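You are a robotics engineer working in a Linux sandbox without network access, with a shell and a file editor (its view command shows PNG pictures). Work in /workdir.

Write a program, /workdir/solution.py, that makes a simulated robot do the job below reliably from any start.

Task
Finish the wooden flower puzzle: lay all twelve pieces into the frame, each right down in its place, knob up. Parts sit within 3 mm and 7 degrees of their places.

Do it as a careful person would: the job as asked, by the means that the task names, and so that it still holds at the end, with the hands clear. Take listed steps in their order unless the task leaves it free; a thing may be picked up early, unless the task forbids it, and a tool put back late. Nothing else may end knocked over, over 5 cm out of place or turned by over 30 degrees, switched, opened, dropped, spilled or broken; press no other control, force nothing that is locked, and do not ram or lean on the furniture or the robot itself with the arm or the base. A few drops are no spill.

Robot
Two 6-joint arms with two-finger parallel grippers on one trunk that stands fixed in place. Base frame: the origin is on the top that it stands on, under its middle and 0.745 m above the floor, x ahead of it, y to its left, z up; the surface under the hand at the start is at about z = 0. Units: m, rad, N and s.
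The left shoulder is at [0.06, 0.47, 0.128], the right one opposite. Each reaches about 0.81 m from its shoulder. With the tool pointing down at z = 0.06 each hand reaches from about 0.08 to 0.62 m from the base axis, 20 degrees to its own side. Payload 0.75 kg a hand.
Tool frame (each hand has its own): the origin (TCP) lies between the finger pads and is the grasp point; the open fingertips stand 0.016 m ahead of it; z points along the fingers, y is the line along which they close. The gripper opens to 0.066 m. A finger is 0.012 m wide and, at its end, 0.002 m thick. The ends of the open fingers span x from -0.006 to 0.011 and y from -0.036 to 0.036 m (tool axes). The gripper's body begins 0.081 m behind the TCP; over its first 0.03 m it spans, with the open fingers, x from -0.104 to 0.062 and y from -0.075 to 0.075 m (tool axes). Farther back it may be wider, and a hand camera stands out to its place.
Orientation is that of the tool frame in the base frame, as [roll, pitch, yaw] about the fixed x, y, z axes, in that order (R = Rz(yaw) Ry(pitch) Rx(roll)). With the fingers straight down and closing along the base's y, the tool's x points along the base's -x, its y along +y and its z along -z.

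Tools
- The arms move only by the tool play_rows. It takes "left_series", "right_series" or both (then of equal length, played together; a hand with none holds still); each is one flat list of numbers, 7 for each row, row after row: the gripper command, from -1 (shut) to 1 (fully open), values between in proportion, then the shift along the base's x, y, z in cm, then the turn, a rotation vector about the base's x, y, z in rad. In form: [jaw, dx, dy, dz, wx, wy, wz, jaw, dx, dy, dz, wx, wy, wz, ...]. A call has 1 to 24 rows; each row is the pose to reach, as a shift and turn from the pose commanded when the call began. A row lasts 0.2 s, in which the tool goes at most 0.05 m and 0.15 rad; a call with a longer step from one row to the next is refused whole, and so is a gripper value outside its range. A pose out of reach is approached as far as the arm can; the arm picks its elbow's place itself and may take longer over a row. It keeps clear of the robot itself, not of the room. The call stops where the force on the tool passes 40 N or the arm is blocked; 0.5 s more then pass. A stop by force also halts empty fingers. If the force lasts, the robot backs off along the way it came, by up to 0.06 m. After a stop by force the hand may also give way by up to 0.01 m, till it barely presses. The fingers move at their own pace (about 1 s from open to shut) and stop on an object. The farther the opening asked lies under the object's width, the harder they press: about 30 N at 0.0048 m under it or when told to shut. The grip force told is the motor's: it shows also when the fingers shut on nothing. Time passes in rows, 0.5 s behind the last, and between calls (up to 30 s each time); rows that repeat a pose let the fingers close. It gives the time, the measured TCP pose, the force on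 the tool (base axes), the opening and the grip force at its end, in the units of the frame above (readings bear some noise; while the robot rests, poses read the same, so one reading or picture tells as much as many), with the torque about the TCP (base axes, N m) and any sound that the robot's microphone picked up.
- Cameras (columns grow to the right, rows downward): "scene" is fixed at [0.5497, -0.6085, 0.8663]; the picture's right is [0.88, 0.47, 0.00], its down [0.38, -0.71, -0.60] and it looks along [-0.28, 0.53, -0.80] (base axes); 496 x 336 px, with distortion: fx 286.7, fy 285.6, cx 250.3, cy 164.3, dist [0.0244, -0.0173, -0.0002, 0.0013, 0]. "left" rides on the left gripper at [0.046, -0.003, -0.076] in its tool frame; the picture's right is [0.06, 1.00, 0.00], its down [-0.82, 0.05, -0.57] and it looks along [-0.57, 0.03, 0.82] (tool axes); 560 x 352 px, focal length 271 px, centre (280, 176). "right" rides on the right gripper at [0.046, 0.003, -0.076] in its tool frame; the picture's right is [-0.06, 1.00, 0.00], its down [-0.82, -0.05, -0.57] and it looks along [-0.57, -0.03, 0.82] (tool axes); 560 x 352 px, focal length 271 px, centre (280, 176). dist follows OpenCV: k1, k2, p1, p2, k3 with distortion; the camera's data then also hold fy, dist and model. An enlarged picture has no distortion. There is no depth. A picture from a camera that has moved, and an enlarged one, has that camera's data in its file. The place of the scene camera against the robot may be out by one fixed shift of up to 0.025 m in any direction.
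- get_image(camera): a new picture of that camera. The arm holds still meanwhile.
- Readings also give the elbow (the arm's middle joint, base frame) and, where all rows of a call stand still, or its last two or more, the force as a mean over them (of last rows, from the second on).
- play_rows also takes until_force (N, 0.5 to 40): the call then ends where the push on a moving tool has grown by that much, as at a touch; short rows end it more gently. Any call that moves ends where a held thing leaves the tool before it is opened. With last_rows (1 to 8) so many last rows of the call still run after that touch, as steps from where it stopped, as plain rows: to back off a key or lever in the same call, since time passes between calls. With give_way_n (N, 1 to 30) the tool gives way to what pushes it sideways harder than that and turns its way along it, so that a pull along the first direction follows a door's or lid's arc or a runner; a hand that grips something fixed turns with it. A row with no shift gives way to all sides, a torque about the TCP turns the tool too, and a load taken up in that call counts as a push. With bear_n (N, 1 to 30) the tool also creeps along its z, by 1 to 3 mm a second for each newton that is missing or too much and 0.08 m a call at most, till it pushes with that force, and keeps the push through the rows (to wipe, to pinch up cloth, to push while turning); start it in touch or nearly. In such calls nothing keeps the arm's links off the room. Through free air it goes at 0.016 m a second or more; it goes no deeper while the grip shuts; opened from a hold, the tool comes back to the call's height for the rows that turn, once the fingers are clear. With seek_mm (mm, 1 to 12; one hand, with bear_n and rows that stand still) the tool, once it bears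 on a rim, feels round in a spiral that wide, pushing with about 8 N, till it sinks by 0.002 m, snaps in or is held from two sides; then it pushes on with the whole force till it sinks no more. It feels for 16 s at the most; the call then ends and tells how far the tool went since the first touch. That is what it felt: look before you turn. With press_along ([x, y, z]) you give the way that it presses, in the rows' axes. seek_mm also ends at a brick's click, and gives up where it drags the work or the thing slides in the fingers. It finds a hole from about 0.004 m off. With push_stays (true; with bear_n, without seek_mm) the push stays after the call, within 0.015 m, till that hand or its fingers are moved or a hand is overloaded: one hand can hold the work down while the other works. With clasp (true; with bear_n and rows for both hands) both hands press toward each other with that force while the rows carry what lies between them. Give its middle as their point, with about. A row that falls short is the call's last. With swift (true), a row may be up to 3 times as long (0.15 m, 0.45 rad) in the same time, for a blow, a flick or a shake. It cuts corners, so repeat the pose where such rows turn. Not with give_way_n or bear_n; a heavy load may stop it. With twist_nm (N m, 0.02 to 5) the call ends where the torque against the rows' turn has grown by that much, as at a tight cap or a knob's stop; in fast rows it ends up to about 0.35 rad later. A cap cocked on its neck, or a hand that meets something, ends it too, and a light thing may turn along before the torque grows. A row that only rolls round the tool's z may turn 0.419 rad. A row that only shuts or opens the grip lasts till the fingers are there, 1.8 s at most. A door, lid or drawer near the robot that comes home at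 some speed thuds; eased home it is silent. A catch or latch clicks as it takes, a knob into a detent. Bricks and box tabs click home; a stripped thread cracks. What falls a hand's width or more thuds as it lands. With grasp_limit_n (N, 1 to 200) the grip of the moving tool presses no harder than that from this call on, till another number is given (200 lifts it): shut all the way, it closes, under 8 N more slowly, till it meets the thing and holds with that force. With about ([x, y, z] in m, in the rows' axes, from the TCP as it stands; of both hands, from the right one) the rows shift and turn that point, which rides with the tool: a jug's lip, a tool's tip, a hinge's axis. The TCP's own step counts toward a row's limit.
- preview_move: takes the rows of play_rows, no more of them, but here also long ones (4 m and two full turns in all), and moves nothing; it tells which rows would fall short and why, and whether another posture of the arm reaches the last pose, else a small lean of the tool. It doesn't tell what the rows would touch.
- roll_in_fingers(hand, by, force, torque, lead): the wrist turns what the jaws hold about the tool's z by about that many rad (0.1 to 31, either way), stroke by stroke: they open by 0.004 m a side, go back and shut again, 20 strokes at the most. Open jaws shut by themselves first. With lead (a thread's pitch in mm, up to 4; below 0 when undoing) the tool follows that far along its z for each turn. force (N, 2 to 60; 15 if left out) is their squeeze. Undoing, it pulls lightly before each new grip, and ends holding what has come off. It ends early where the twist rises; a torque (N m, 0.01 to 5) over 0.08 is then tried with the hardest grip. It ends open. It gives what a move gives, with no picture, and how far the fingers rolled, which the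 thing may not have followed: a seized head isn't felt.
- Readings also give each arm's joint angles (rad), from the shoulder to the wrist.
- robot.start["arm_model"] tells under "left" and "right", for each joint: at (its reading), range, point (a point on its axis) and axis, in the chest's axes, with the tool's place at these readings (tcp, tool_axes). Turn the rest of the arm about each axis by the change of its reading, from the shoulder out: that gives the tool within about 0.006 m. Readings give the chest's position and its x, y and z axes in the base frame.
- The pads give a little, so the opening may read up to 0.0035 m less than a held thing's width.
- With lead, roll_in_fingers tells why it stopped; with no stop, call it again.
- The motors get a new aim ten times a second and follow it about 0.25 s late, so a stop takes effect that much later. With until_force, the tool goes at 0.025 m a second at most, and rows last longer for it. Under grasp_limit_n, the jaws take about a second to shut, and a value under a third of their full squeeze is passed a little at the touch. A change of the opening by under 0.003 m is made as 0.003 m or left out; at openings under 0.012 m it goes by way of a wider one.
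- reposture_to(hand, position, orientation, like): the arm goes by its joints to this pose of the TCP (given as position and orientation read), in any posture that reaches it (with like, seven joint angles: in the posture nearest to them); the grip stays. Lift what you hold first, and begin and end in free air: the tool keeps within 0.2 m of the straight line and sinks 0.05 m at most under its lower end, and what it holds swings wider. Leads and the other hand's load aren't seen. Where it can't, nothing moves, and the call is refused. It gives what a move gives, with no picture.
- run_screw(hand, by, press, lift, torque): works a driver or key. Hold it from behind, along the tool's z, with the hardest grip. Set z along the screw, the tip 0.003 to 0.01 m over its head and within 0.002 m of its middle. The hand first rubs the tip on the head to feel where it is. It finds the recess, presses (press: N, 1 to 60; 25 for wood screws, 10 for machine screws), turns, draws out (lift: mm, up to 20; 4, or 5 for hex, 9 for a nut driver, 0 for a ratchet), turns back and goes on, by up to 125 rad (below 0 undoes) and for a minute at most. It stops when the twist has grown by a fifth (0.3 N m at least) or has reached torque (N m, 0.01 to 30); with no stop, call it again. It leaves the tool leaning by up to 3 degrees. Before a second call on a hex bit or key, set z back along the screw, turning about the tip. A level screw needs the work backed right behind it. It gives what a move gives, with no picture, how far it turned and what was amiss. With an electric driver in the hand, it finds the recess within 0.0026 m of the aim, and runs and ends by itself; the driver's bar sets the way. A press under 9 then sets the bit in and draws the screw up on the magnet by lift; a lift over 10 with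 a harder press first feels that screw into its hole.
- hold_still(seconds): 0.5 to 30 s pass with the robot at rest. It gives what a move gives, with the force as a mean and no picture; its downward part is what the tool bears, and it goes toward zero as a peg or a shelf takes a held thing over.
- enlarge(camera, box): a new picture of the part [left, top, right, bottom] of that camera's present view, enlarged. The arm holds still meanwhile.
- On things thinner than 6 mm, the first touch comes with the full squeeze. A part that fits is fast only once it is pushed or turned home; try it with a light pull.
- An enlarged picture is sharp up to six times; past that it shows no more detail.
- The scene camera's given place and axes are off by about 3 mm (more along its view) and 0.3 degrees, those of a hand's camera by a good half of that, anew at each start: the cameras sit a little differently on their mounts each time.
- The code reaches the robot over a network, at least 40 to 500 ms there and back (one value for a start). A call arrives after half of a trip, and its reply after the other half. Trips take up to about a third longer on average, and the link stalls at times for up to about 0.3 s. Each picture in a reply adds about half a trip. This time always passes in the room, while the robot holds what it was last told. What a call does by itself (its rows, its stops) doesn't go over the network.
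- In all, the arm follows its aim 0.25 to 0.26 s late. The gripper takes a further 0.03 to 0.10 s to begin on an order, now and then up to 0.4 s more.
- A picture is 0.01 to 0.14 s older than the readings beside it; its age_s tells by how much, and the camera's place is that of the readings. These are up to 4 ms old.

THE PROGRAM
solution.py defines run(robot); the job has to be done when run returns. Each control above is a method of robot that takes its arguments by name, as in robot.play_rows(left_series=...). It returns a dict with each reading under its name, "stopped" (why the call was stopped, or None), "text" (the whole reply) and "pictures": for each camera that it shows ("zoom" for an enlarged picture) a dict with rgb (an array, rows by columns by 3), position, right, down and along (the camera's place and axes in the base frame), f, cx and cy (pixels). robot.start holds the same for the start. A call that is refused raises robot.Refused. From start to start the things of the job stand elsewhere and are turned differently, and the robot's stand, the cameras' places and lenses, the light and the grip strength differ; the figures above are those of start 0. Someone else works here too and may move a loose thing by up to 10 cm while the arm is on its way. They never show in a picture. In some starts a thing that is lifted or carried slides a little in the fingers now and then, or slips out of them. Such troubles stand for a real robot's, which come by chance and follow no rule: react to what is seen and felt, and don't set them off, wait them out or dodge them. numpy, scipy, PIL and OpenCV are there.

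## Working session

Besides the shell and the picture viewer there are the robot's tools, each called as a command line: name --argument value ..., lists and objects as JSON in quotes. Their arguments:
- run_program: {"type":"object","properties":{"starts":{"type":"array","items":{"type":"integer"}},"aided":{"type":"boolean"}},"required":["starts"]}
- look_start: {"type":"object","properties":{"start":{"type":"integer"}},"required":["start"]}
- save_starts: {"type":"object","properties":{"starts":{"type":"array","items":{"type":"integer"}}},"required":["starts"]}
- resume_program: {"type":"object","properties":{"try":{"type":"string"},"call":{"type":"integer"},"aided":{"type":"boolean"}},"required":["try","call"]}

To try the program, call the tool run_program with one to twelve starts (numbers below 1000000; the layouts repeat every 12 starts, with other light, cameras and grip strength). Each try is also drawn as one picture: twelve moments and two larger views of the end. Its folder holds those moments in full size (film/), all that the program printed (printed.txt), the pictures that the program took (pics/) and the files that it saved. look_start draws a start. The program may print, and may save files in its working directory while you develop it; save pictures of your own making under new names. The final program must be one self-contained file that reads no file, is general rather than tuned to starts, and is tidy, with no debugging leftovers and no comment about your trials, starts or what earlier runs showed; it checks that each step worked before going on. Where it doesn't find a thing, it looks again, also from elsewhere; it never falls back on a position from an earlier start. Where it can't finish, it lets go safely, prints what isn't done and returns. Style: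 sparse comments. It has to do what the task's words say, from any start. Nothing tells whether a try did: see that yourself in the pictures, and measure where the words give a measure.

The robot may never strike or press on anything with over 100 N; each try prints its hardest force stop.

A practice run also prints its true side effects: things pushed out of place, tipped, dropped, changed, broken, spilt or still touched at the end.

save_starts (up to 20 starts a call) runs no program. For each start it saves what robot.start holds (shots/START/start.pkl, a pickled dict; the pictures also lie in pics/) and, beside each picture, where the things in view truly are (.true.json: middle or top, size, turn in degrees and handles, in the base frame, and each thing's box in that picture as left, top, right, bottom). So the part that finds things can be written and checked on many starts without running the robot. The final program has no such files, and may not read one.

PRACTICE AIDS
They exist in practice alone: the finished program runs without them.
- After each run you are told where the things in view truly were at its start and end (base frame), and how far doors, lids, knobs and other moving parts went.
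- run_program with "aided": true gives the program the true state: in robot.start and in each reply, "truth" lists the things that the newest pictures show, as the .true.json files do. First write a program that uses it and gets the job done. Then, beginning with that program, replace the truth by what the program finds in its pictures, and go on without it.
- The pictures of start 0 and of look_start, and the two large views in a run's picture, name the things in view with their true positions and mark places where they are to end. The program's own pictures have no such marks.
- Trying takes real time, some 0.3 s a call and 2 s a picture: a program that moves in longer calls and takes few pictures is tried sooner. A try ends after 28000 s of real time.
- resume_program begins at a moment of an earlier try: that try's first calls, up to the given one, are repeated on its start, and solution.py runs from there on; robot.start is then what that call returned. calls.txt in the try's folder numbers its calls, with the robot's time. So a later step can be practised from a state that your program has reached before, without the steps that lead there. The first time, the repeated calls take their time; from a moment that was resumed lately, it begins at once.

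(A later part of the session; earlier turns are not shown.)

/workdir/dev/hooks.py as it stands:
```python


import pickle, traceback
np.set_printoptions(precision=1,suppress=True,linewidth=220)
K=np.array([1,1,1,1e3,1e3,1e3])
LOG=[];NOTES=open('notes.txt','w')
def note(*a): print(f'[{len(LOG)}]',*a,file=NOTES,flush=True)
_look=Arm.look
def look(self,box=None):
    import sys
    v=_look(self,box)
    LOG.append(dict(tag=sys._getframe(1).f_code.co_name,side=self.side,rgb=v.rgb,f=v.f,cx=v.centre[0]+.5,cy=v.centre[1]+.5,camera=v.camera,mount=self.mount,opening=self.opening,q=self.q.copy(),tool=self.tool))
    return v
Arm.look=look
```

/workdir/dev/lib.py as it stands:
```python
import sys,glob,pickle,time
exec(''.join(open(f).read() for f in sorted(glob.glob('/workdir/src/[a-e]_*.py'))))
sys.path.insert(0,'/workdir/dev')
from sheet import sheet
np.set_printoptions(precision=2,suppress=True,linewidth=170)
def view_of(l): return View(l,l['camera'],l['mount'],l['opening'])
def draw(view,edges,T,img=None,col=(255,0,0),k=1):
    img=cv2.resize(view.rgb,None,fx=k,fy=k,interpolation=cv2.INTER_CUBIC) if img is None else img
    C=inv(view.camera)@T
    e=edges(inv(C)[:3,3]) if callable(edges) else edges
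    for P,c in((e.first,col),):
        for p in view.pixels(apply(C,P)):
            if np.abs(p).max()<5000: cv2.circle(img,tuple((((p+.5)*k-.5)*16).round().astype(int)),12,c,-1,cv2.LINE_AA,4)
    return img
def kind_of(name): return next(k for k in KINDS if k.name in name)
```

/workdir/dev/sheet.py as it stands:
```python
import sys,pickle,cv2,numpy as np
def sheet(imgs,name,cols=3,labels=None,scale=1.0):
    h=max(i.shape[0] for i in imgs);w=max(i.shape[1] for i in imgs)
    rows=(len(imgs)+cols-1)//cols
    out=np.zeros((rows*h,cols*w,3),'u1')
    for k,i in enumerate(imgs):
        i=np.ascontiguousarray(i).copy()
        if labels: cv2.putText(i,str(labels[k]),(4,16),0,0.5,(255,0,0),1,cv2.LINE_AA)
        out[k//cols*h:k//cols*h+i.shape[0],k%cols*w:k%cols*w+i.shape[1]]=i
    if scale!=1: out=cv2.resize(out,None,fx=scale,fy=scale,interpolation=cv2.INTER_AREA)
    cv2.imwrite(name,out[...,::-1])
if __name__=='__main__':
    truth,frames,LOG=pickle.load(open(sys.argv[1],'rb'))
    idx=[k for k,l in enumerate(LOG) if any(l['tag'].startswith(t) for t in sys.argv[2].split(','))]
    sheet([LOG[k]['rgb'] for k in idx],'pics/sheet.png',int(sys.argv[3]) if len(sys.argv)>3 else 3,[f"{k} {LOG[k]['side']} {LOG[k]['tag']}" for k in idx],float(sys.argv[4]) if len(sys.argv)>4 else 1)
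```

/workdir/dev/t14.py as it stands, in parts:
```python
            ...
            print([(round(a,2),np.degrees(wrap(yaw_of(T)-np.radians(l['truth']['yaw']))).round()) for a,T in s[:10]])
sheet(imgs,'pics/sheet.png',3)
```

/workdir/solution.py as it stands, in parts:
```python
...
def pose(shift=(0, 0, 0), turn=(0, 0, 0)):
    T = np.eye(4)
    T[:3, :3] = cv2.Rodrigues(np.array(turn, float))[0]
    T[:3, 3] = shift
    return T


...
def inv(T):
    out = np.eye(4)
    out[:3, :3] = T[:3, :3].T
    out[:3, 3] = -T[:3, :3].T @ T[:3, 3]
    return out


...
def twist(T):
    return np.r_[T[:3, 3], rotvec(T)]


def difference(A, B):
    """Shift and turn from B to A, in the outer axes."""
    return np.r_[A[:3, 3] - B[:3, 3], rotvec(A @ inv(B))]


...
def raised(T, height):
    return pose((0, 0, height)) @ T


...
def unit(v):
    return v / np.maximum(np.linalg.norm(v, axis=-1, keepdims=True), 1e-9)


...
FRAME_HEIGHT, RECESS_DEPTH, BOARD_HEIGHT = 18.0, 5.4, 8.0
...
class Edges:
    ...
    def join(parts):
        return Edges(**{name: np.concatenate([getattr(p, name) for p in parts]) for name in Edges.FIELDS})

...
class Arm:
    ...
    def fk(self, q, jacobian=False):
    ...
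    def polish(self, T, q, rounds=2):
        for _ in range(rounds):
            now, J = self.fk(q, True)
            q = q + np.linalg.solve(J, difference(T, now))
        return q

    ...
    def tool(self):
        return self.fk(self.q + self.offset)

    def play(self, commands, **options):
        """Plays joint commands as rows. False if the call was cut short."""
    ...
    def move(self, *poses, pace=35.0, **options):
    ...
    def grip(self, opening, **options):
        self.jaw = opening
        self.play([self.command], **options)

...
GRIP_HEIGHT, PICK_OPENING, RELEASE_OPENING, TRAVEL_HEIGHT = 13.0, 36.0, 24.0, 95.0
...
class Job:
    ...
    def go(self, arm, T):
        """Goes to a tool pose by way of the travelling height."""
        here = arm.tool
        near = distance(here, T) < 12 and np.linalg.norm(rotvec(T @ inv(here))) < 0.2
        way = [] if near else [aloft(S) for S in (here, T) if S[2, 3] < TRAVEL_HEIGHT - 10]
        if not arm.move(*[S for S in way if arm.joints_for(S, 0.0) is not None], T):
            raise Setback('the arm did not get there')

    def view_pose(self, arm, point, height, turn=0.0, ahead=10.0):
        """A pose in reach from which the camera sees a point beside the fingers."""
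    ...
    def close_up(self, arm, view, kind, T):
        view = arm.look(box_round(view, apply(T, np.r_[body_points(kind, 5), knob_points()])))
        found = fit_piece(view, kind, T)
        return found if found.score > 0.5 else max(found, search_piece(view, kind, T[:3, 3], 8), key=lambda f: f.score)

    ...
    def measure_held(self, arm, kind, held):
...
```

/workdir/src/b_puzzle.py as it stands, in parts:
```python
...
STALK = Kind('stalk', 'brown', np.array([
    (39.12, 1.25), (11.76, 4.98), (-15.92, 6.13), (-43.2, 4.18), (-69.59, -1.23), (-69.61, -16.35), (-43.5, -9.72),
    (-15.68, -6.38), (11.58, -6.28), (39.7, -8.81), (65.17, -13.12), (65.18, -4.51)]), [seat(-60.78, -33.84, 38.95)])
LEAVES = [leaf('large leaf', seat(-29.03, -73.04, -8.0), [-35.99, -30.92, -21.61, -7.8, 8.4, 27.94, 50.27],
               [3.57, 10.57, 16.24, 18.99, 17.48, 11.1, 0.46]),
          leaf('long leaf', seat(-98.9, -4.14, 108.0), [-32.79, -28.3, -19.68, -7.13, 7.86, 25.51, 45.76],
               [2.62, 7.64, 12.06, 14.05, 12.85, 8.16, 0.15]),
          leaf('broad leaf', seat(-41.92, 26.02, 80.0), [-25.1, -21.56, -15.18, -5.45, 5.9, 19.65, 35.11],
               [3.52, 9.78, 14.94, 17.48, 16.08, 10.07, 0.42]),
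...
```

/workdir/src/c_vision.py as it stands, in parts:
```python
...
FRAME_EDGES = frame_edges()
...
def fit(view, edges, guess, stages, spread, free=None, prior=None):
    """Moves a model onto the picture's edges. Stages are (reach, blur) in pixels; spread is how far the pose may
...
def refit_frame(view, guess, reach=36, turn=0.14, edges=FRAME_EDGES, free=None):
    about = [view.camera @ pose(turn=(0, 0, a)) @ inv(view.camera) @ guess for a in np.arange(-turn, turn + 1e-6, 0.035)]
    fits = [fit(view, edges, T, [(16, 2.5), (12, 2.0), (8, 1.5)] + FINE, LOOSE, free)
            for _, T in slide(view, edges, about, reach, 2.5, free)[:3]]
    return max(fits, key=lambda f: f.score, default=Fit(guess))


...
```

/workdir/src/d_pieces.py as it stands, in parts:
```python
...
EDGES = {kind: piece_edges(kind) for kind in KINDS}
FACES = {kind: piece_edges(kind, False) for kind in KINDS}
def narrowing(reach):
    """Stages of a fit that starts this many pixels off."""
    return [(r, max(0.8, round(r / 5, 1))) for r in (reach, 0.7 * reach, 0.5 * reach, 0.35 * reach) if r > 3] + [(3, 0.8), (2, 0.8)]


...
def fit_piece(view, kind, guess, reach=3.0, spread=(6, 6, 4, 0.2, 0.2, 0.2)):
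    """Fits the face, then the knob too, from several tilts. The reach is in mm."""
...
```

```bash
cd /workdir; cat runs/015_start0/notes.txt | sed 's/  */ /g' | cut -c5-
```

```text
== right (330, -30, 110) [1.02, 0.6, 1.08, -0.0, 1.47, 0.02]
0 r [1.3 1.7 1.2 0.3 0.8 1.3 1.5 1.3 1.2] t [-0.7 -0.6 -0.3 -0.4 -0.5 -0.4 -0.3 -0.5 -0.4] z [ -6.9 -9.6 -12.1 -15.5 -16.1 -17.3 -19.6 -21.9 -23.1] yaw [-0. -0. -0. 1. 1. 1. 1. 1. 1.]
0 r [ 1.4 1.6 1. 0.8 0.8 0.2 0.3 -0. 0.1] t [-0.6 -0.4 -0.7 -0.6 -0.3 -0.7 -0.4 -0.5 -0.3] z [-12. -12.7 -15.2 -17. -18.3 -21.2 -22.3 -24.5 -25.8] yaw [-0. -0. -0. 1. 1. 1. 1. 1. 1.]
1 r [-0.7 -0.7 -0.1 0.5 1. 1.1 0.8 0.4 0.5] t [-0.2 -0.2 -0.3 -0.3 -0.2 -0. -0.3 -0.3 -0.3] z [-16.3 -16.7 -16.8 -17.7 -19.2 -19.7 -21.9 -23.1 -24.8] yaw [-0. -0. 1. 1. -0. -0. 1. 1. 1.]
1 r [1. 0.7 1. 0.7 0.1 0.5 1.3 1.1 0.7] t [-0.3 -0. -0.2 -0.2 -0.3 -0.3 -0.2 -0.1 -0.2] z [-13.2 -14.9 -15.6 -17.8 -20.4 -20.5 -21.4 -23. -24.6] yaw [ 1. 1. 1. 1. 1. -0. -0. -0. -0.]
2 r [0.7 1.2 0.6] t [-0.2 -0.4 -0.2] z [-13.3 -18.7 -24.8] yaw [-0. 1. 1.]
2 r [ 0.7 1. -0.2] t [-0.2 -0.2 -0. ] z [-13.6 -19.1 -26. ] yaw [ 1. -0. -0.]
3 r [-0.1 0.4 0.2 0.6 1. ] t [ 0. -0.2 0. -0.1 0.1] z [-15. -16.7 -19.3 -22.2 -24. ] yaw [-0. -0. -0. -0. -0.]
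3 r [1.4 0.7 1. 0.7 1.1] t [-0.3 -0.4 -0.2 0.1 -0.4] z [-12.3 -16.5 -18.1 -22.1 -24.1] yaw [-0. -0. -0. -0. 1.]
== right (250, -100, 110) [0.31, -0.44, 2.0, -0.01, 1.56, 0.31]
0 r [-254.6 -254. -254.3 -254.4 -254.2 -254.2 -254.2 -254.4 -254.4] t [-164.9 -165.1 -165.1 -164.9 -165. -165. -165.3 -164.9 -165.1] z [108.4 105.6 103.9 101.7 99.9 97.9 96.2 94.2 92.5] yaw [2000. 2000. 2000. 2000. 2000. 2000. 2000. 2000. 2000.]
0 r [-254.4 -254.8 -254.5 -254.5 -254.2 -254.7 -254.6 -254.7 -254.6] t [-165.5 -165.2 -165. -165.5 -165.8 -165.1 -165.4 -165.1 -165.6] z [107.8 105.6 103.1 102.1 100.2 97.8 96.1 93.5 92. ] yaw [1999. 1999. 1999. 1999. 1999. 2000. 2000. 2000. 2000.]
1 r [-254.9 -254.4 -254.4 -254.4 -254.4 -254.2 -254.4 -254.7 -254.6] t [-165. -165.4 -165.5 -165.4 -165.3 -165.2 -165.4 -164.9 -165.1] z [106.7 105.9 103.6 102.5 99.9 98.2 95.9 93.8 92.4] yaw [1999. 1999. 1999. 1999. 2000. 2000. 2000. 2001. 2001.]
1 r [-254.4 -254.4 -254.4 -254.6 -254.3 -254.4 -254.4 -254.7 -254.7] t [-165.1 -165.2 -165.4 -165.4 -165.4 -165.4 -165.5 -165. -165.4] z [107.1 105.4 103.9 101.5 100.8 98.3 96.6 94. 92.7] yaw [2000. 2000. 2000. 1999. 2000. 2000. 2000. 2000. 1999.]
2 r [-254. -254. -254.3] t [-165.2 -165.3 -165.1] z [107.6 100.4 92.6] yaw [2001. 2001. 2001.]
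2 r [-254.4 -254.7 -255.2] t [-165. -165.2 -164.8] z [107.7 99.5 91.7] yaw [2001. 2000. 2000.]
3 r [-254.4 -254.1 -254.4 -254.6 -254.6] t [-165.4 -165.3 -165.6 -165.6 -165.4] z [108.5 104.5 100.6 96.8 92. ] yaw [2000. 1999. 2000. 2000. 2000.]
3 r [-254.5 -254.4 -254.4 -254.7 -254.4] t [-165.3 -165.4 -165.6 -165.4 -165.6] z [107.3 103. 100.1 95.4 92.2] yaw [1999. 1999. 2000. 2000. 1999.]
== left (400, 60, 110) [0.88, 0.67, 0.95, 0.0, 1.52, 1.38]
0 r [1.4 1.7 1.8 0.9 0.9 0.6 0.8 0.5 0.8] t [-0.1 -0.1 -0.2 -0.1 -0.1 0.2 0.1 -0.2 -0.1] z [ -5.2 -6.6 -7.7 -11. -12.5 -14.8 -14.7 -17. -17.7] yaw [2. 2. 2. 2. 2. 2. 1. 1. 1.]
0 r [0.8 1.2 1.8 1.9 1.3 1.4 1.2 0.9 1.4] t [ 0. 0. -0. -0. -0. -0.1 0. 0. -0. ] z [ -3.9 -4. -6. -6. -9.4 -10.6 -11.7 -13.1 -15.2] yaw [1. 1. 1. 1. 1. 1. 1. 1. 1.]
1 r [2.3 2. 1.3 1.7 1.3 1.3 1.1 1.1 1.4] t [ 0.1 0. 0.1 0.3 -0. -0. 0.1 0. -0.2] z [ -0.5 -3. -5.8 -6.3 -9.6 -10.1 -11.8 -13.1 -14.2] yaw [1. 1. 1. 1. 1. 1. 2. 2. 2.]
1 r [1.5 1.6 1.6 1.4 0.9 0.8 0.9 0.9 1.4] t [-0.1 -0.1 -0.1 -0.1 0. 0.1 0.2 -0.1 -0.1] z [ -0.4 -2.2 -2.8 -6.2 -8.6 -9.9 -10.7 -12.2 -13.7] yaw [1. 1. 1. 1. 1. 1. 1. 1. 1.]
2 r [0.4 1.7 1.3] t [-0.1 -0.1 0.1] z [ -2.2 -6.3 -13. ] yaw [1. 1. 2.]
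2 r [1.4 2.1 1.6] t [ 0.1 -0.1 0. ] z [ -0.9 -5.4 -12.6] yaw [2. 2. 2.]
3 r [1.4 1.5 0.8 0.9 0.9] t [ 0.3 0.2 0. -0.1 0.2] z [ 0.4 -2.2 -7.4 -10.2 -13.5] yaw [1. 1. 1. 1. 1.]
3 r [0.3 0.7 1.3 1.3 1.7] t [ 0.1 0.1 0.1 0.1 -0.2] z [ -2.1 -4.1 -6.5 -9.5 -12.1] yaw [1. 1. 1. 1. 1.]
== left (280, 10, 110) [1.12, 0.57, 1.13, 0.0, 1.43, 0.12]
0 r [0.5 0.5 0.3 0.6 0.9 0.8 1. 1.1 0.8] t [-0.2 -0.2 0.1 0.1 0. 0.1 0.1 0.2 0.3] z [ -7.9 -9.3 -10.7 -10.7 -12.5 -13.9 -15.3 -15.8 -17.4] yaw [-2. -2. -2. -4. -6. -6. -5. -5. -6.]
0 r [1.6 0.9 1. 0.8 1.1 1.5 1.7 0.8 0.8] t [0.1 0.5 0.2 0.3 0.2 0.5 0.3 0.7 0.5] z [ -5.8 -7.8 -9.3 -10.8 -10.8 -12.9 -13.6 -16.3 -17.1] yaw [-6. -5. -6. -6. -6. -6. -6. -5. -6.]
1 r [0.9 1.2 0.2 0.2 0.5 1. 1.2 0.3 0.7] t [0.6 0.6 0.5 0.5 0.6 0.6 0.5 0.9 0.9] z [ -6.2 -7.1 -9.6 -11.5 -12.7 -12.8 -14.1 -16. -16.5] yaw [-6. -6. -6. -6. -6. -6. -6. -6. -6.]
1 r [1.6 0.8 0.8 0.7 0.8 1.2 1.3 1. 1.3] t [0.6 0.7 0.7 0.9 0.8 0.6 0.9 0.7 0.6] z [ -4.7 -7.6 -8.8 -10.5 -11.4 -12.1 -13.2 -14.9 -15.8] yaw [-6. -6. -6. -6. -6. -6. -6. -5. -6.]
2 r [0.6 1.2 1.9] t [0.6 0.7 0.7] z [ -6.1 -10.8 -15.1] yaw [-6. -6. -6.]
2 r [1.2 0.9 0.9] t [0.9 0.9 1. ] z [ -4.4 -10.8 -15.5] yaw [-6. -6. -6.]
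3 r [1.7 1.7 0.8 1.2 1.6] t [1. 0.8 1. 0.9 0.9] z [ -3. -6.2 -11.2 -13. -15.2] yaw [-6. -6. -6. -6. -6.]
3 r [2.6 1.9 1.1 1.6 1.8] t [0.9 1.2 0.8 1. 1. ] z [ -2.2 -6. -9.8 -11.9 -13.8] yaw [-6. -5. -5. -6. -6.]
```

```bash
cd /workdir; cat > dev/x_ins2.py <<'EOF'
rng=np.random.default_rng(1)
def nudge(arm,step,repeat=1):
    T=arm.fk(arm.command)
    S=pose(turn=step[3:])@T;S[:3,3]=T[:3,3]+step[:3]
    return arm.play([arm.polish(S,arm.command)]*repeat)
def insert(self,arm,slot,held,reps=4):
    scene=self.scene;kind=slot.kind
    rim=RECESS_DEPTH
    def target(h): return scene.frame@slot.place@pose((0,0,h))@inv(held)
    def track(reach):
        v=arm.look();f=scene.track(v,reach,[(kind,arm.tool@held)],(3,3,2,.006,.006,.01))
        d=difference(f.T@slot.place,scene.frame@slot.place)*K
        if f.score>.35: scene.frame=f.T
        return f'[frame {f.score:.2f} {f.count} {d[[0,1,2,5]]}]'
    def error():
        e=difference(arm.tool@held,scene.frame@slot.place)
        return e
    rad=unit(np.r_[(scene.frame@slot.place)[:2,3]-arm.points[1,:2],0]);B=np.array([rad,np.cross((0,0,1),rad),(0,0,1)])
    def show():
        e=error();return f'({B[0]@e[:3]:.1f} {B[1]@e[:3]:.1f} z{e[2]:.1f} y{e[5]*1e3:.0f} F{arm.reply[arm.side+"_wrist_force"][2]:.0f})'
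    self.go(arm,target(45))
    base=scene.frame
    note('reach',np.linalg.norm((scene.frame@slot.place)[:2,3]-arm.points[1,:2]).round(),track(4))
    for rep in range(reps):
        held=self.measure_held(arm,kind,held)
        arm.move(target(45))
        arm.move(target(28),pace=10)
        log=[show()];looked=0
        for k in range(40):
            e=error();h=e[2]
            if h<rim+7 and not looked: log.append(track(2));looked=1;e=error()
            r,t=B[:2]@e[:3]
            good=abs(r)<.45 and abs(t)<.25 and abs(e[5])*kind.radius<.25
            if h<rim+3 and good: break
            dz=-2 if h>rim+7 else -1 if h>rim+2.5 else 0 if h>rim+1.2 else 1
            dt=-np.sign(t)*max(.9*abs(t),.4) if abs(t)>.2 else 0
            dy=-np.sign(e[5])*max(.9*abs(e[5]),.002) if abs(e[5])*kind.radius>.15 else 0
            tilt=-e[3:5]*.7*(h>rim+12)*(np.hypot(*e[3:5])>.008)
            nudge(arm,np.r_[B.T@(-.45*r,dt,dz),tilt,dy]);log.append(show())
        note('align',k,' '.join(log[-8:]),'tilt',error()[3:5]*1e3)
        log=[];z0=error()[2];down=0
        while down<z0-rim+4 and error()[2]>rim-2:
            nudge(arm,np.array([0,0,-1.5,0,0,0]));down+=1.5;log.append(show())
        ok=error()[2]<rim-2
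        note('TRY',kind.name,ok,' '.join(log),twist(inv(scene.frame@slot.place)@arm.tool@held)*K)
        if not ok:
            note(track(2),show());log=[]
            for k in range(16):
                e=error();r,t=B[:2]@e[:3]
                a=k*1.3;r+=.5*np.cos(a)*(k>3);t+=.5*np.sin(a)*(k>3)
                nudge(arm,np.r_[B.T@(-r,-t,0),0,0,-e[5]*.8]);log.append(show())
                if error()[2]<rim-1: break
            note('SLIDE',error()[2]<rim-1,' '.join(log))
        if rep<reps-1: arm.move(raised(arm.tool,25),pace=10)
    for k in range(6):
        if error()[2]<1 or error()[2]>rim-1: break
        nudge(arm,np.array([0,0,-1.5,0,0,0]))
    T=arm.tool@held
    arm.grip(RELEASE_OPENING)
    arm.move(raised(arm.tool,35),pace=10)
    self.go(arm,self.view_pose(arm,T[:3,3],90,0,15))
    v=arm.look();f=scene.track(v,4,[(kind,T)],(3,3,2,.006,.006,.01))
    if f.score>.35: scene.frame=f.T
    p=self.close_up(arm,v,kind,scene.frame@slot.place)
    rel=inv(scene.frame)@p.T
    note('RESULT',kind.name,round(f.score,2),round(p.score,2),twist(inv(slot.place)@rel)*K)
    slot.filled=rel
    scene.frame=base
EOF
sed -n '/^def run/,$p' dev/x_ins1.py > dev/x_loop.py
cat src/[a-g]_*.py dev/hooks.py dev/x_ins2.py dev/x_loop.py > solution.py
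```

```text
(no output)
```

run_program --starts '[0]' --aided true

```text
start 0: the program ran to its end; ended at 1900 s after 2172 calls; force stops 0; side effects: none; picture: runs/016_start0/film.png
truly, at the start (base frame, m): puzzle frame middle [0.308, -0.021, 0.009], turned 162.0 degrees; yellow petal piece middle [0.463, 0.173, 0.022], turned 125.0 degrees; yellow petal piece middle [0.344, 0.272, 0.022], turned 84.0 degrees; yellow petal piece middle [0.192, 0.367, 0.019], turned -60.0 degrees; yellow petal piece middle [0.465, -0.424, 0.022], turned 158.0 degrees; yellow petal piece middle [0.354, -0.411, 0.022], turned 24.0 degrees; yellow petal piece middle [0.232, -0.272, 0.022], turned 174.0 degrees; orange middle piece middle [0.353, -0.3, 0.022], turned -80.0 degrees; large leaf piece middle [0.327, 0.386, 0.022], turned 124.0 degrees; long leaf piece middle [0.458, -0.295, 0.022], turned 151.0 degrees; broad leaf piece middle [0.202, -0.416, 0.018], turned -175.0 degrees; small leaf piece middle [0.253, 0.257, 0.022], turned -54.0 degrees; brown stalk piece middle [0.415, 0.319, 0.022], turned -80.0 degrees; puzzle pieces board middle [0.35, -0.333, 0.004], turned -92.0 degrees; puzzle parts board middle [0.333, 0.275, 0.004], turned -85.0 degrees
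truly, at the end (base frame, m): puzzle frame middle [0.237, -0.007, 0.009], turned 159.0 degrees; yellow petal piece middle [0.176, 0.02, 0.027], turned 61.0 degrees; yellow petal piece middle [0.138, -0.049, 0.03], turned -121.0 degrees; yellow petal piece middle [0.192, 0.367, 0.019], turned -60.0 degrees; yellow petal piece middle [0.184, -0.025, 0.029], turned 177.0 degrees; yellow petal piece middle [0.25, -0.066, 0.032], turned -56.0 degrees; yellow petal piece middle [0.27, -0.029, 0.032], turned 4.0 degrees; orange middle piece middle [0.229, -0.03, 0.032], turned 65.0 degrees; large leaf piece middle [0.285, 0.054, 0.027], turned 151.0 degrees; long leaf piece middle [0.395, -0.056, 0.014], turned -96.0 degrees; broad leaf piece middle [0.34, -0.061, 0.032], turned -120.0 degrees; small leaf piece middle [0.22, 0.045, 0.027], turned 138.0 degrees; brown stalk piece middle [0.306, 0.009, 0.027], turned -162.0 degrees; puzzle pieces board middle [0.35, -0.333, 0.004], turned -92.0 degrees; yellow t-shirt middle [0.305, -0.586, 0.028], its own corners (two of the hem, then the upper outer ends) [[0.242, -0.568, 0.002], [0.271, -0.655, 0.002], [0.301, -0.682, 0.001], [0.261, -0.504, 0.001]], the middle of its top edge [0.405, -0.607, 0.002], 20% lying open; puzzle parts board middle [0.333, 0.275, 0.004], turned -85.0 degrees
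```

```bash
cd /workdir; grep -E "TRY|SLIDE|RESULT|reach|SETB" runs/016_start0/notes.txt | sed 's/  */ /g' | cut -c1-260 | head -70
```

```text
[34] reach 484.0 [frame 0.68 127 [ 1. -1.5 -0.3 0.1]]
[36] TRY large leaf False (-2.2 -1.0 z5.6 y-1 F-1) (-2.2 -0.9 z5.9 y-1 F-1) (-0.7 -0.1 z6.0 y-2 F0) [ 0.7 -0.3 6. -2.7 -6.7 -1.8]
[37] SLIDE False (-1.0 0.0 z6.3 y1 F-1) (-1.1 0.3 z6.7 y1 F-1) (1.0 0.1 z9.0 y1 F0) (1.5 0.1 z9.2 y-4 F0) (1.1 0.2 z9.2 y-8 F1) (-0.3 0.2 z5.6 y-6 F3) (-1.3 -0.1 z6.0 y2 F-1) (-1.8 -0.2 z7.6 y3 F-0) (1.2 1.2 z8.9 y1 F0) (1.8 1.3 z8.9 y1 F0) (0.2 1.4 z6.7 y5 F0
[39] TRY large leaf False (0.6 0.1 z6.2 y1 F2) (0.6 -0.0 z6.2 y1 F4) (0.6 -0.0 z6.1 y1 F5) (0.7 -0.5 z5.8 y1 F6) [ -0.3 0.8 5.8 -1.2 -10. 1.1]
[40] SLIDE True (0.7 -1.0 z5.3 y-0 F7) (0.2 -1.3 z4.1 y1 F7)
[42] TRY large leaf True (0.6 0.2 z6.6 y3 F3) (0.3 0.0 z6.2 y2 F2) (0.3 -0.6 z4.5 y-2 F2) (0.2 -0.6 z2.4 y-2 F3) [ 0.2 0.6 2.4 2.1 4.3 -1.5]
[44] TRY large leaf False (0.8 0.3 z7.2 y-1 F2) (0.8 0.4 z6.1 y-2 F3) (0.8 0.4 z6.1 y-2 F5) (0.8 -0.1 z5.7 y0 F6) [-0.6 0.5 5.7 -0.5 0.2 0.4]
[45] SLIDE True (1.0 -0.2 z5.4 y0 F6) (1.1 -0.5 z5.4 y-2 F8) (0.4 -0.3 z3.6 y-2 F8)
[47] RESULT large leaf 0.79 0.4 [ 1.2 -0.6 4.5 12.6 -25.6 -5.6]
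[53] reach 545.0 [frame 0.05 179 [-1.1 0.9 -0. 4.2]]
[55] TRY long leaf False (0.2 -0.0 z7.3 y1 F1) (0.6 0.1 z5.4 y1 F2) (1.3 0.1 z5.3 y1 F2) (2.5 0.1 z4.4 y0 F3) [-2.1 1.4 4.4 2. 4.1 0.4]
[56] SLIDE True (0.5 0.4 z1.5 y0 F2)
[58] TRY long leaf False (0.8 0.2 z7.5 y-3 F2) (2.1 0.4 z6.6 y-1 F2) (2.1 0.9 z5.4 y-2 F3) (2.5 1.3 z5.3 y0 F3) (2.1 1.4 z3.8 y-0 F3) [-2.5 0.1 3.8 3.7 3.1 -0.2]
[59] SLIDE True (0.9 1.6 z0.9 y5 F2)
[61] TRY long leaf True (-0.0 0.1 z4.8 y0 F1) (0.7 0.8 z4.6 y0 F2) (0.2 0.7 z3.0 y-0 F1) [-0.6 -0.5 3. 4.2 4.9 -0.3]
[63] TRY long leaf False (0.0 -0.1 z7.4 y3 F-1) (0.8 -0.3 z7.5 y2 F-0) (1.7 -0.2 z7.0 y2 F1) (2.6 -0.3 z5.9 y1 F2) [-1.9 1.8 5.9 2.9 3.7 0.7]
[64] SLIDE True (2.2 -0.9 z5.1 y1 F2) (-1.0 -0.8 z0.6 y1 F1)
[66] RESULT long leaf 0.04 0.69 [ -1.1 -9.5 -13.3 2.3 -0.5 -114.9]
[72] reach 500.0 [frame 0.11 149 [ 0.1 -6.5 0.6 -2.5]]
[74] TRY broad leaf False (0.0 -0.2 z6.7 y0 F3) (0.1 -0.2 z6.4 y0 F6) (0.3 -0.1 z6.3 y-0 F4) (0.6 0.4 z6.0 y-0 F7) [-0.6 -0.3 6. -1.3 14.9 -0.3]
[75] SLIDE False (0.6 0.4 z5.9 y-0 F9) (0.6 0.3 z6.0 y1 F8) (0.6 0.3 z6.0 y1 F8) (0.7 0.4 z6.0 y0 F8) (0.7 0.4 z6.0 y0 F6) (-1.3 0.1 z5.9 y0 F7) (-1.4 -0.0 z5.9 y0 F6) (-2.5 0.1 z5.7 y1 F4) (-2.7 0.1 z5.7 y-1 F5) (-0.5 0.1 z5.8 y0 F5) (-0.4 0.1 z5.8 y0 F8) (0.
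[77] TRY broad leaf False (-0.3 0.2 z6.6 y-3 F1) (0.1 0.4 z6.4 y-3 F2) (0.6 0.4 z6.4 y-3 F4) (1.0 0.2 z6.2 y-4 F6) [-1. -0.1 6.2 2.4 -0.7 -3.8]
[78] SLIDE False (1.4 0.4 z5.9 y-3 F8) (1.6 0.5 z6.0 y-4 F7) (1.6 0.5 z5.9 y-4 F6) (0.1 0.5 z5.8 y-2 F7) (-0.0 0.5 z5.8 y-2 F7) (-0.4 0.8 z6.1 y1 F7) (-1.0 0.8 z6.0 y6 F5) (-2.0 0.4 z5.9 y9 F4) (-2.2 0.3 z5.9 y10 F4) (-2.1 0.3 z6.0 y3 F5) (-0.7 0.4 z5.9 y-6 F5
[80] TRY broad leaf False (0.3 0.0 z6.9 y-1 F1) (1.1 -0.2 z6.3 y-1 F2) (1.1 -0.2 z6.2 y-1 F3) (1.7 -0.2 z6.1 y-1 F5) [-1.7 0.3 6.1 1.3 2.9 -1.5]
[81] SLIDE False (1.8 -0.0 z6.0 y-0 F8) (1.6 0.0 z6.0 y-1 F7) (1.4 0.1 z6.2 y-1 F6) (-0.2 -0.0 z6.0 y-1 F6) (-0.8 0.0 z6.0 y-1 F6) (-0.9 0.1 z6.0 y-1 F5) (-2.0 0.1 z6.2 y-1 F3) (-2.1 -0.1 z6.2 y-1 F4) (-1.8 -0.1 z6.2 y0 F4) (-1.0 -0.1 z6.2 y0 F4) (0.2 -0.2 z6.
[83] TRY broad leaf False (0.2 0.1 z6.5 y-3 F2) (0.6 0.1 z6.4 y-3 F5) (0.8 -0.1 z6.4 y-4 F6) (1.9 0.0 z6.3 y-3 F7) [-1.9 0. 6.3 0.4 3. -3.2]
[84] SLIDE False (2.2 0.2 z6.0 y-3 F9) (2.3 0.3 z6.0 y-4 F8) (0.6 0.5 z5.8 y-3 F7) (-0.5 0.5 z5.9 y-1 F7) (-0.7 0.6 z5.9 y-1 F7) (-0.7 0.6 z5.9 y-1 F6) (-1.2 0.5 z5.9 y2 F5) (-1.4 0.5 z5.9 y6 F5) (-1.5 0.5 z6.0 y7 F5) (-1.5 0.5 z5.9 y3 F5) (-1.3 0.4 z5.9 y3 F7
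[86] RESULT broad leaf 0.18 0.64 [ -3.3 -0.1 5.9 4.7 5.1 -39.9]
[92] reach 465.0 [frame 0.36 212 [ 0.7 -0.9 -2. -4.7]]
[94] TRY small leaf True (0.1 0.0 z6.6 y1 F4) (0.9 -0.1 z4.7 y1 F1) (0.8 0.0 z3.5 y-1 F2) (1.1 0.5 z2.9 y-1 F4) [-1.1 0.1 2.9 -3. 5.3 -1.3]
[96] TRY small leaf True (0.1 0.2 z6.4 y-2 F4) (0.7 0.5 z4.3 y-2 F3) (1.1 0.4 z3.6 y-2 F3) (1.1 0.4 z3.1 y-2 F5) [-1.1 0.2 3.1 2.4 6.3 -1.7]
[98] TRY small leaf False (-0.0 -0.3 z6.7 y1 F4) (0.8 0.2 z5.4 y-1 F2) (0.9 0.2 z3.4 y-1 F5) (1.0 0.2 z3.4 y-1 F5) [-1. 0.3 3.4 0.7 0.2 -1. ]
[99] SLIDE True (1.2 0.1 z3.4 y-1 F6)
[101] TRY small leaf False (0.6 -0.0 z6.5 y4 F5) (0.7 -0.0 z6.3 y4 F4) (1.0 -0.4 z5.1 y4 F2) (1.0 -0.1 z3.8 y4 F5) [-0.7 0.7 3.8 -5.6 0.8 4.5]
[102] SLIDE True (1.0 0.1 z3.5 y1 F6)
[104] RESULT small leaf 0.41 0.37 [ 2. -0.6 6.4 18.3 11.6 -0.9]
[110] reach 534.0 [frame 0.49 164 [-0.7 0.8 -0.6 2.6]]
[112] TRY stalk True (-0.0 -0.0 z3.4 y-0 F0) (0.1 0.1 z3.1 y1 F2) [-0.1 0. 3.1 10.4 2.8 1. ]
[114] TRY stalk False (0.1 0.2 z7.1 y-2 F0) (0.9 0.1 z6.0 y-1 F2) (0.5 0.2 z4.2 y-1 F1) (1.3 0.2 z4.0 y-1 F4) [-0.5 1.2 4. 1.5 -0.5 -0.6]
[115] SLIDE True (0.9 0.6 z3.8 y2 F7)
[117] TRY stalk False (0.3 0.3 z5.3 y2 F2) (1.1 0.6 z5.1 y2 F3) (0.8 0.4 z3.4 y2 F3) [-0.6 0.7 3.4 -0.6 -2.3 1.8]
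[118] SLIDE True (0.4 0.3 z3.4 y2 F2)
[120] TRY stalk False (0.1 -0.3 z6.7 y0 F0) (0.6 -0.3 z5.6 y0 F1) (1.9 -0.3 z5.6 y-1 F2) (2.0 -0.4 z5.4 y-1 F4) (3.0 -0.4 z4.9 y-0 F4) [-0.2 3. 4.9 8.7 7.1 -0.4]
[121] SLIDE True (3.3 -0.3 z4.8 y1 F8) (0.9 0.3 z4.2 y-0 F7)
[123] RESULT stalk 0.29 0.35 [ -2.9 -2.7 8.2 24.3 -194.6 -28.3]
[129] reach 465.0 [frame 0.05 121 [-3.1 0.6 1.1 -3.5]]
[131] TRY petal False (-0.3 -0.1 z6.5 y-1 F0) (-0.0 -0.2 z5.6 y-1 F2) (0.4 -0.1 z5.5 y-1 F3) (0.8 -0.1 z5.5 y-1 F4) [-0.3 -0.7 5.5 -1.4 -0.5 -1. ]
[132] SLIDE False (1.6 -0.0 z5.2 y-1 F6) (1.8 -0.1 z5.2 y-1 F7) (1.7 -0.1 z5.3 y-1 F5) (0.4 -0.3 z5.4 y1 F4) (-0.2 0.1 z5.3 y0 F5) (-0.4 0.0 z5.3 y0 F5) (-0.5 -0.0 z5.3 y0 F5) (-0.6 -0.0 z5.3 y0 F4) (-2.1 -0.1 z5.3 y0 F2) (-2.3 -0.2 z5.3 y0 F3) (-2.3 -0.2 z5.3
[134] TRY petal False (0.5 -0.0 z7.0 y-1 F-1) (1.2 -0.1 z6.7 y-1 F2) (1.5 -0.2 z5.5 y-1 F3) (1.8 -0.3 z5.5 y-1 F6) (2.3 -0.2 z5.4 y-1 F6) [-0.9 -2.1 5.4 -5.4 2.2 -1.1]
[135] SLIDE False (2.6 -0.2 z5.3 y-1 F8) (2.5 -0.2 z5.3 y1 F6) (0.9 -0.2 z5.5 y0 F7) (0.5 -0.3 z5.5 y0 F7) (-1.3 -0.3 z5.3 y0 F6) (-1.4 -0.3 z5.3 y0 F5) (-2.2 -0.4 z5.4 y0 F3) (-2.4 -0.4 z5.3 y0 F4) (-2.4 -0.4 z5.3 y0 F4) (-1.3 -0.3 z5.5 y0 F6) (-0.3 -0.5 z5.2
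[137] TRY petal False (1.1 0.1 z6.6 y2 F0) (1.9 0.2 z6.3 y2 F3) (2.4 0.2 z6.0 y2 F2) (3.1 0.5 z5.8 y2 F3) [-0.4 -3.1 5.8 -6.5 -2.3 2.2]
[138] SLIDE False (1.3 0.6 z5.5 y2 F6) (0.4 0.4 z5.5 y-2 F5) (0.2 0.3 z5.5 y-2 F5) (0.1 0.3 z5.5 y-2 F4) (0.0 0.4 z5.5 y0 F5) (-0.1 0.3 z5.5 y1 F4) (-0.2 0.1 z5.5 y1 F5) (-0.3 0.1 z5.5 y3 F5) (-1.7 -0.7 z5.1 y1 F3) (-2.1 -0.8 z5.0 y2 F3) (-2.1 -0.9 z5.0 y2 F5)
[140] TRY petal False (0.4 -0.0 z6.2 y1 F2) (0.9 0.0 z5.6 y1 F3) (0.9 0.0 z5.4 y1 F7) (1.1 0.1 z5.4 y1 F8) (1.5 0.1 z5.2 y1 F10) [-0.4 -1.5 5.2 -7.3 4.3 1.2]
[141] SLIDE False (1.5 0.1 z5.2 y1 F8) (1.3 0.1 z5.3 y1 F8) (0.9 0.1 z5.3 y1 F7) (0.3 -0.3 z5.3 y1 F7) (-0.7 -0.2 z5.3 y1 F8) (-0.9 -0.3 z5.3 y1 F8) (-1.0 -0.3 z5.3 y1 F6) (-1.1 -0.3 z5.3 y1 F7) (-1.6 -0.2 z5.2 y1 F6) (-1.6 -0.2 z5.2 y1 F7) (-1.6 -0.3 z5.2 y1 
[143] RESULT petal 0.07 0.8 [ 1. -4.2 4. 156.1 111.7 -167.9]
[147] SETBACK the fingers missed the knob
[153] reach 529.0 [frame 0.27 119 [-1.6 0.7 -4.4 1.9]]
[155] TRY petal False (0.3 0.1 z7.1 y-2 F0) (1.4 -0.6 z6.4 y-2 F2) (2.2 -0.8 z6.2 y-2 F2) (2.2 -0.8 z6.0 y-2 F2) (2.2 -0.6 z4.8 y-2 F6) [ 2.1 0.8 4.8 5. -6.4 -1.6]
[156] SLIDE True (2.1 -0.5 z4.6 y-1 F7) (1.7 -0.5 z4.1 y-3 F7)
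[158] TRY petal False (-0.2 0.5 z6.0 y3 F2) (0.1 0.9 z5.6 y5 F3) (-0.2 0.7 z4.4 y5 F6) (-0.2 0.7 z4.4 y5 F9) [-0.5 0.4 4.4 5.9 -5. 5.3]
[159] SLIDE True (-0.2 0.7 z4.3 y5 F7)
[161] TRY petal False (0.2 -0.2 z5.9 y6 F4) (0.3 -0.3 z4.6 y6 F3) (0.3 -0.3 z4.5 y6 F8) (0.3 -0.3 z4.4 y6 F8) [ 0.4 -0.1 4.4 7.9 -9.5 5.7]
[162] SLIDE True (0.3 -0.3 z4.4 y4 F7) (0.3 -0.2 z4.4 y4 F7) (0.3 -0.1 z4.4 y-1 F5) (0.3 -0.0 z4.4 y-3 F6) (-0.0 0.1 z4.0 y-3 F8)
[164] TRY petal False (0.0 0.0 z5.3 y-6 F1) (0.1 0.0 z5.0 y-6 F1) (0.0 0.1 z4.6 y-6 F5) [-0.1 0.1 4.6 2.4 -3.8 -6.2]
[165] SLIDE False (-0.0 0.0 z4.6 y-0 F2) (-0.0 0.0 z4.6 y-0 F1) (-0.0 -0.1 z4.6 y-0 F2) (-0.0 -0.1 z4.6 y-0 F2) (-0.0 -0.1 z4.6 y-0 F0) (-0.0 -0.1 z4.6 y-0 F1) (-0.3 -0.0 z4.6 y-0 F1) (-0.3 -0.0 z4.6 y-0 F1) (-0.3 -0.0 z4.6 y-0 F1) (-0.3 -0.0 z4.6 y-0 F1) (-0.
[167] RESULT petal 0.39 0.7 [ 1.2 2.2 3.3 113.5 -107.9 -14.2]
[173] reach 456.0 [frame 0.04 260 [ 2.1 -0.5 0.8 -2.4]]
[175] TRY petal False (0.5 -0.2 z6.2 y1 F2) (0.9 -0.6 z6.1 y1 F1) (1.0 -0.6 z5.6 y1 F4) (1.4 -0.4 z5.4 y1 F4) [-0.5 1.3 5.4 0.5 -1.1 0.8]
[176] SLIDE False (1.5 -0.4 z5.3 y1 F6) (1.5 -0.4 z5.3 y1 F6) (1.6 -0.4 z5.2 y0 F6) (0.6 -0.4 z5.4 y-0 F5) (-1.0 -0.4 z5.4 y-0 F5) (-1.1 -0.5 z5.4 y-0 F4) (-1.6 -0.4 z5.4 y-0 F2) (-2.1 -0.4 z5.4 y0 F3) (-1.7 -0.3 z5.5 y1 F4) (-0.0 -0.2 z5.4 y-1 F5) (0.3 -0.2 z
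[178] TRY petal False (0.3 -0.3 z5.9 y1 F-1) (1.2 -0.3 z5.6 y2 F1) (1.6 -0.3 z5.5 y2 F4) (1.7 -0.2 z5.5 y2 F5) [-0.8 1.5 5.5 -2.4 -7.8 1.7]
```

View /workdir/runs/016_start0/film.png

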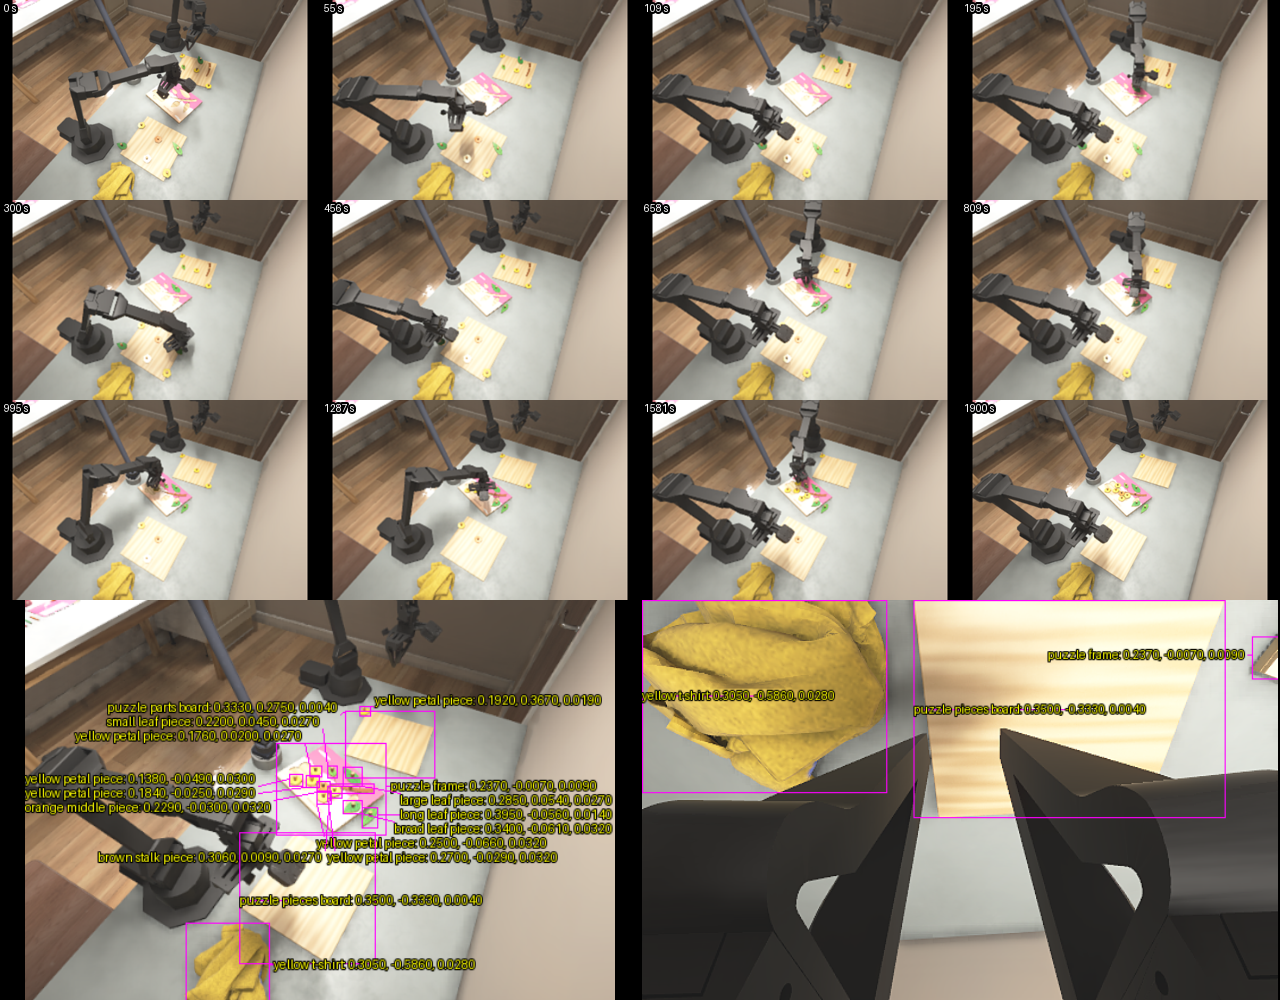

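```bash
cd /workdir; cat > dev/t20.py <<'EOF'
import sys;sys.path.insert(0,'dev')
from lib import *
_,frame,LOG=pickle.load(open(sys.argv[1],'rb'))
ims=[]
for i in map(int,sys.argv[2].split(',')):
    v=view_of(LOG[i]);im=draw(v,FRAME_EDGES,frame);cv2.putText(im,f"{i} {LOG[i]['tag']} {LOG[i]['side']}",(5,20),0,.6,(0,0,255),2);ims.append(im)
while len(ims)%3: ims.append(ims[0]*0)
cv2.imwrite('pics/sheet.png',np.vstack([np.hstack(ims[k:k+3]) for k in range(0,len(ims),3)])[...,::-1])
EOF
python dev/t20.py runs/016_start0/log.pkl 33,45,52,71,91,102,109,121,128
```

```text
(no output)
```

View /workdir/pics/sheet.png

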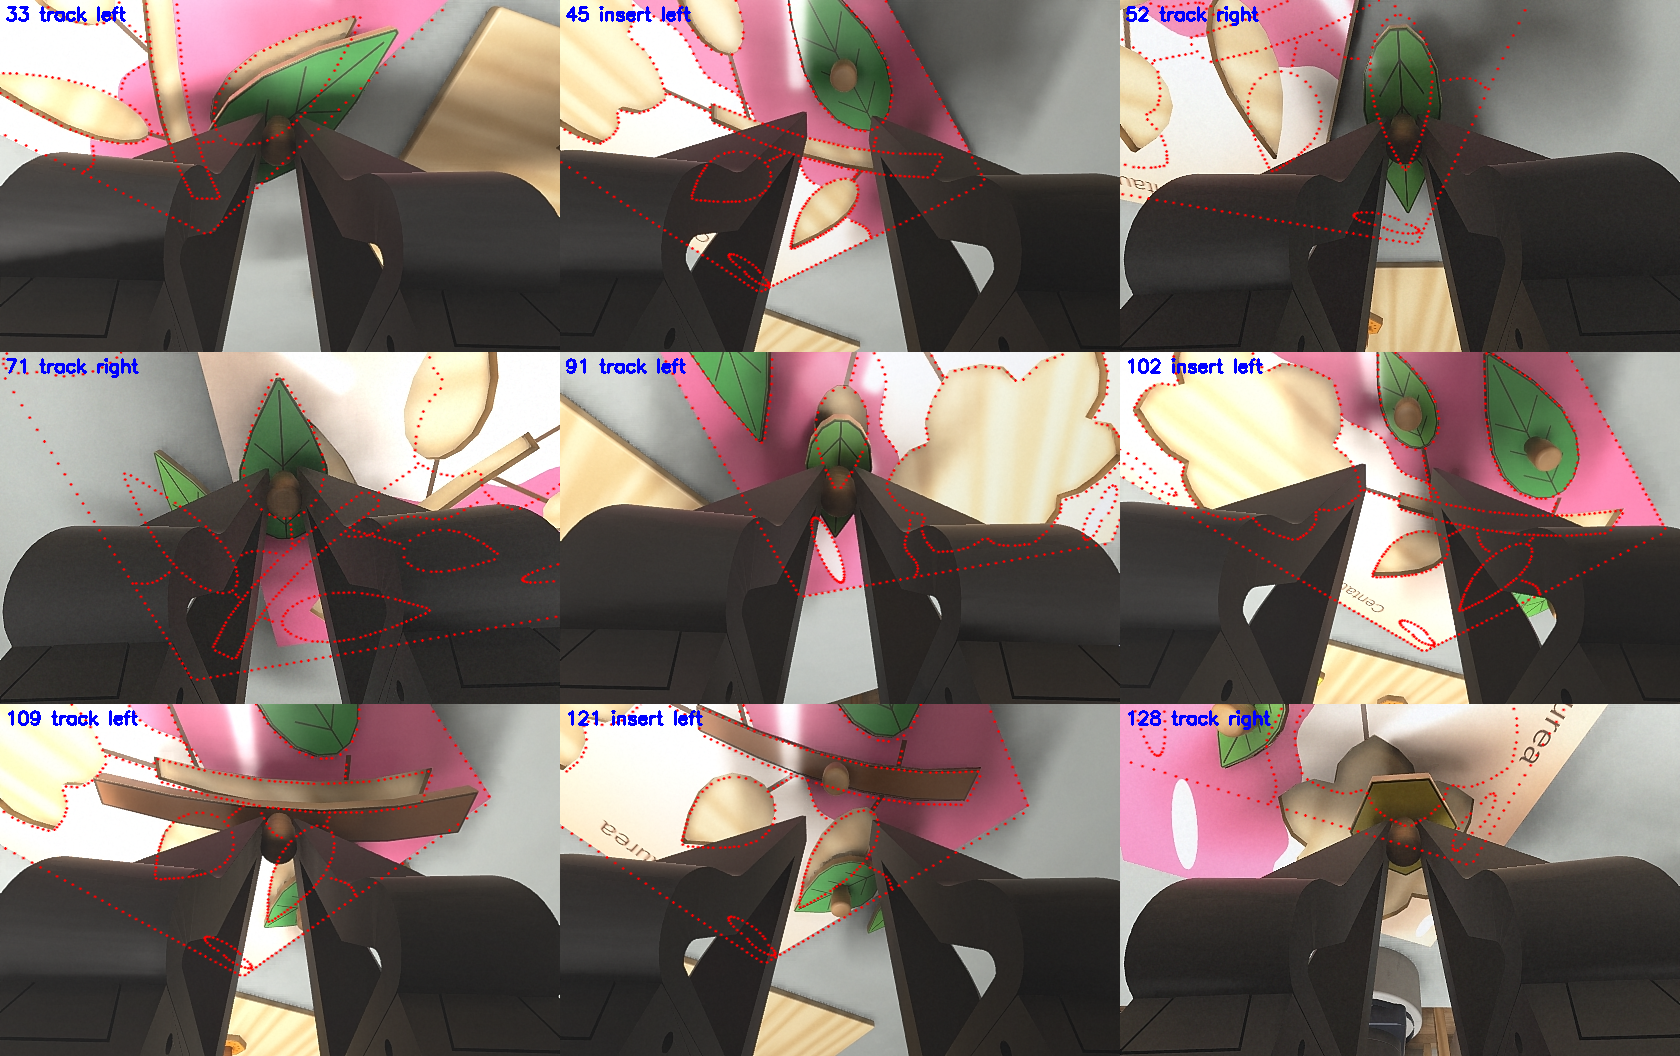

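```bash
cd /workdir; cat > dev/t21.py <<'EOF'
import sys;sys.path.insert(0,'dev')
from lib import *
_,frame,LOG=pickle.load(open('runs/016_start0/log.pkl','rb'))
K=np.array([1,1,1,1e3,1e3,1e3])
ims=[]
for i,kind in ((45,LEAVES[0]),(102,LEAVES[3]),(121,STALK)):
    v=view_of(LOG[i]);f=refit_frame(v,frame)
    T=f.T@kind.places[0];z=view_of(LOG[i+1])
    print(kind.name,f.score,difference(f.T,frame)*K)
    for vv in (v,z):
        p=fit_piece(vv,kind,T);print('  ',round(p.score,2),p.count,twist(inv(T)@p.T)*K)
        p=fit(vv,FACES[kind],T,narrowing(2*vv.f/150),(2,2,2,.05,.05,.05));print('   face',round(p.score,2),p.count,twist(inv(T)@p.T)*K)
        ims.append(draw(vv,EDGES[kind],T))
cv2.imwrite('pics/sheet.png',np.vstack([np.hstack(ims[k::2]) for k in range(2)])[...,::-1])
EOF
python dev/t21.py
```

```text
large leaf 0.7550939175507684 [-0.26  0.19  0.04  2.55 -1.53  3.11]
   0.67 111 [  1.06  -0.71   4.17   6.27 -23.28  -3.43]
   face 0.7 87 [  0.86  -0.75   4.05  37.82 -39.11  -2.59]
   0.4 114 [  1.13  -0.69   4.43  14.06 -26.26  -5.72]
   face 0.43 90 [  0.88  -0.83   4.49  73.54 -47.08  -4.06]
small leaf 0.6046842945045777 [-0.45  0.27 -0.18 -0.51  0.06  4.65]
   0.55 83 [  1.67  -0.45   5.21  17.71 -10.73 -10.55]
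   face 0.61 61 [ 1.53 -0.42  4.51 20.63 -0.13 -5.31]
   0.37 86 [ 1.63 -0.4   5.25 25.9  10.98 -5.01]
   face 0.45 58 [  1.47  -0.46   6.31  34.53 -95.05 -12.56]
stalk 0.5604581217403798 [-1.18  0.78 -0.5  -0.09  1.02  2.55]
   0.49 119 [  2.38  -2.51   9.05  57.43 -71.82 -25.27]
   face 0.55 96 [  -0.25   -1.87    7.42   78.55 -110.01  -25.92]
   0.35 121 [  -2.86   -2.23    8.4    26.67 -181.76  -32.42]
   face 0.49 98 [ -0.19  -0.16   0.45  18.11 -20.44   1.31]
```

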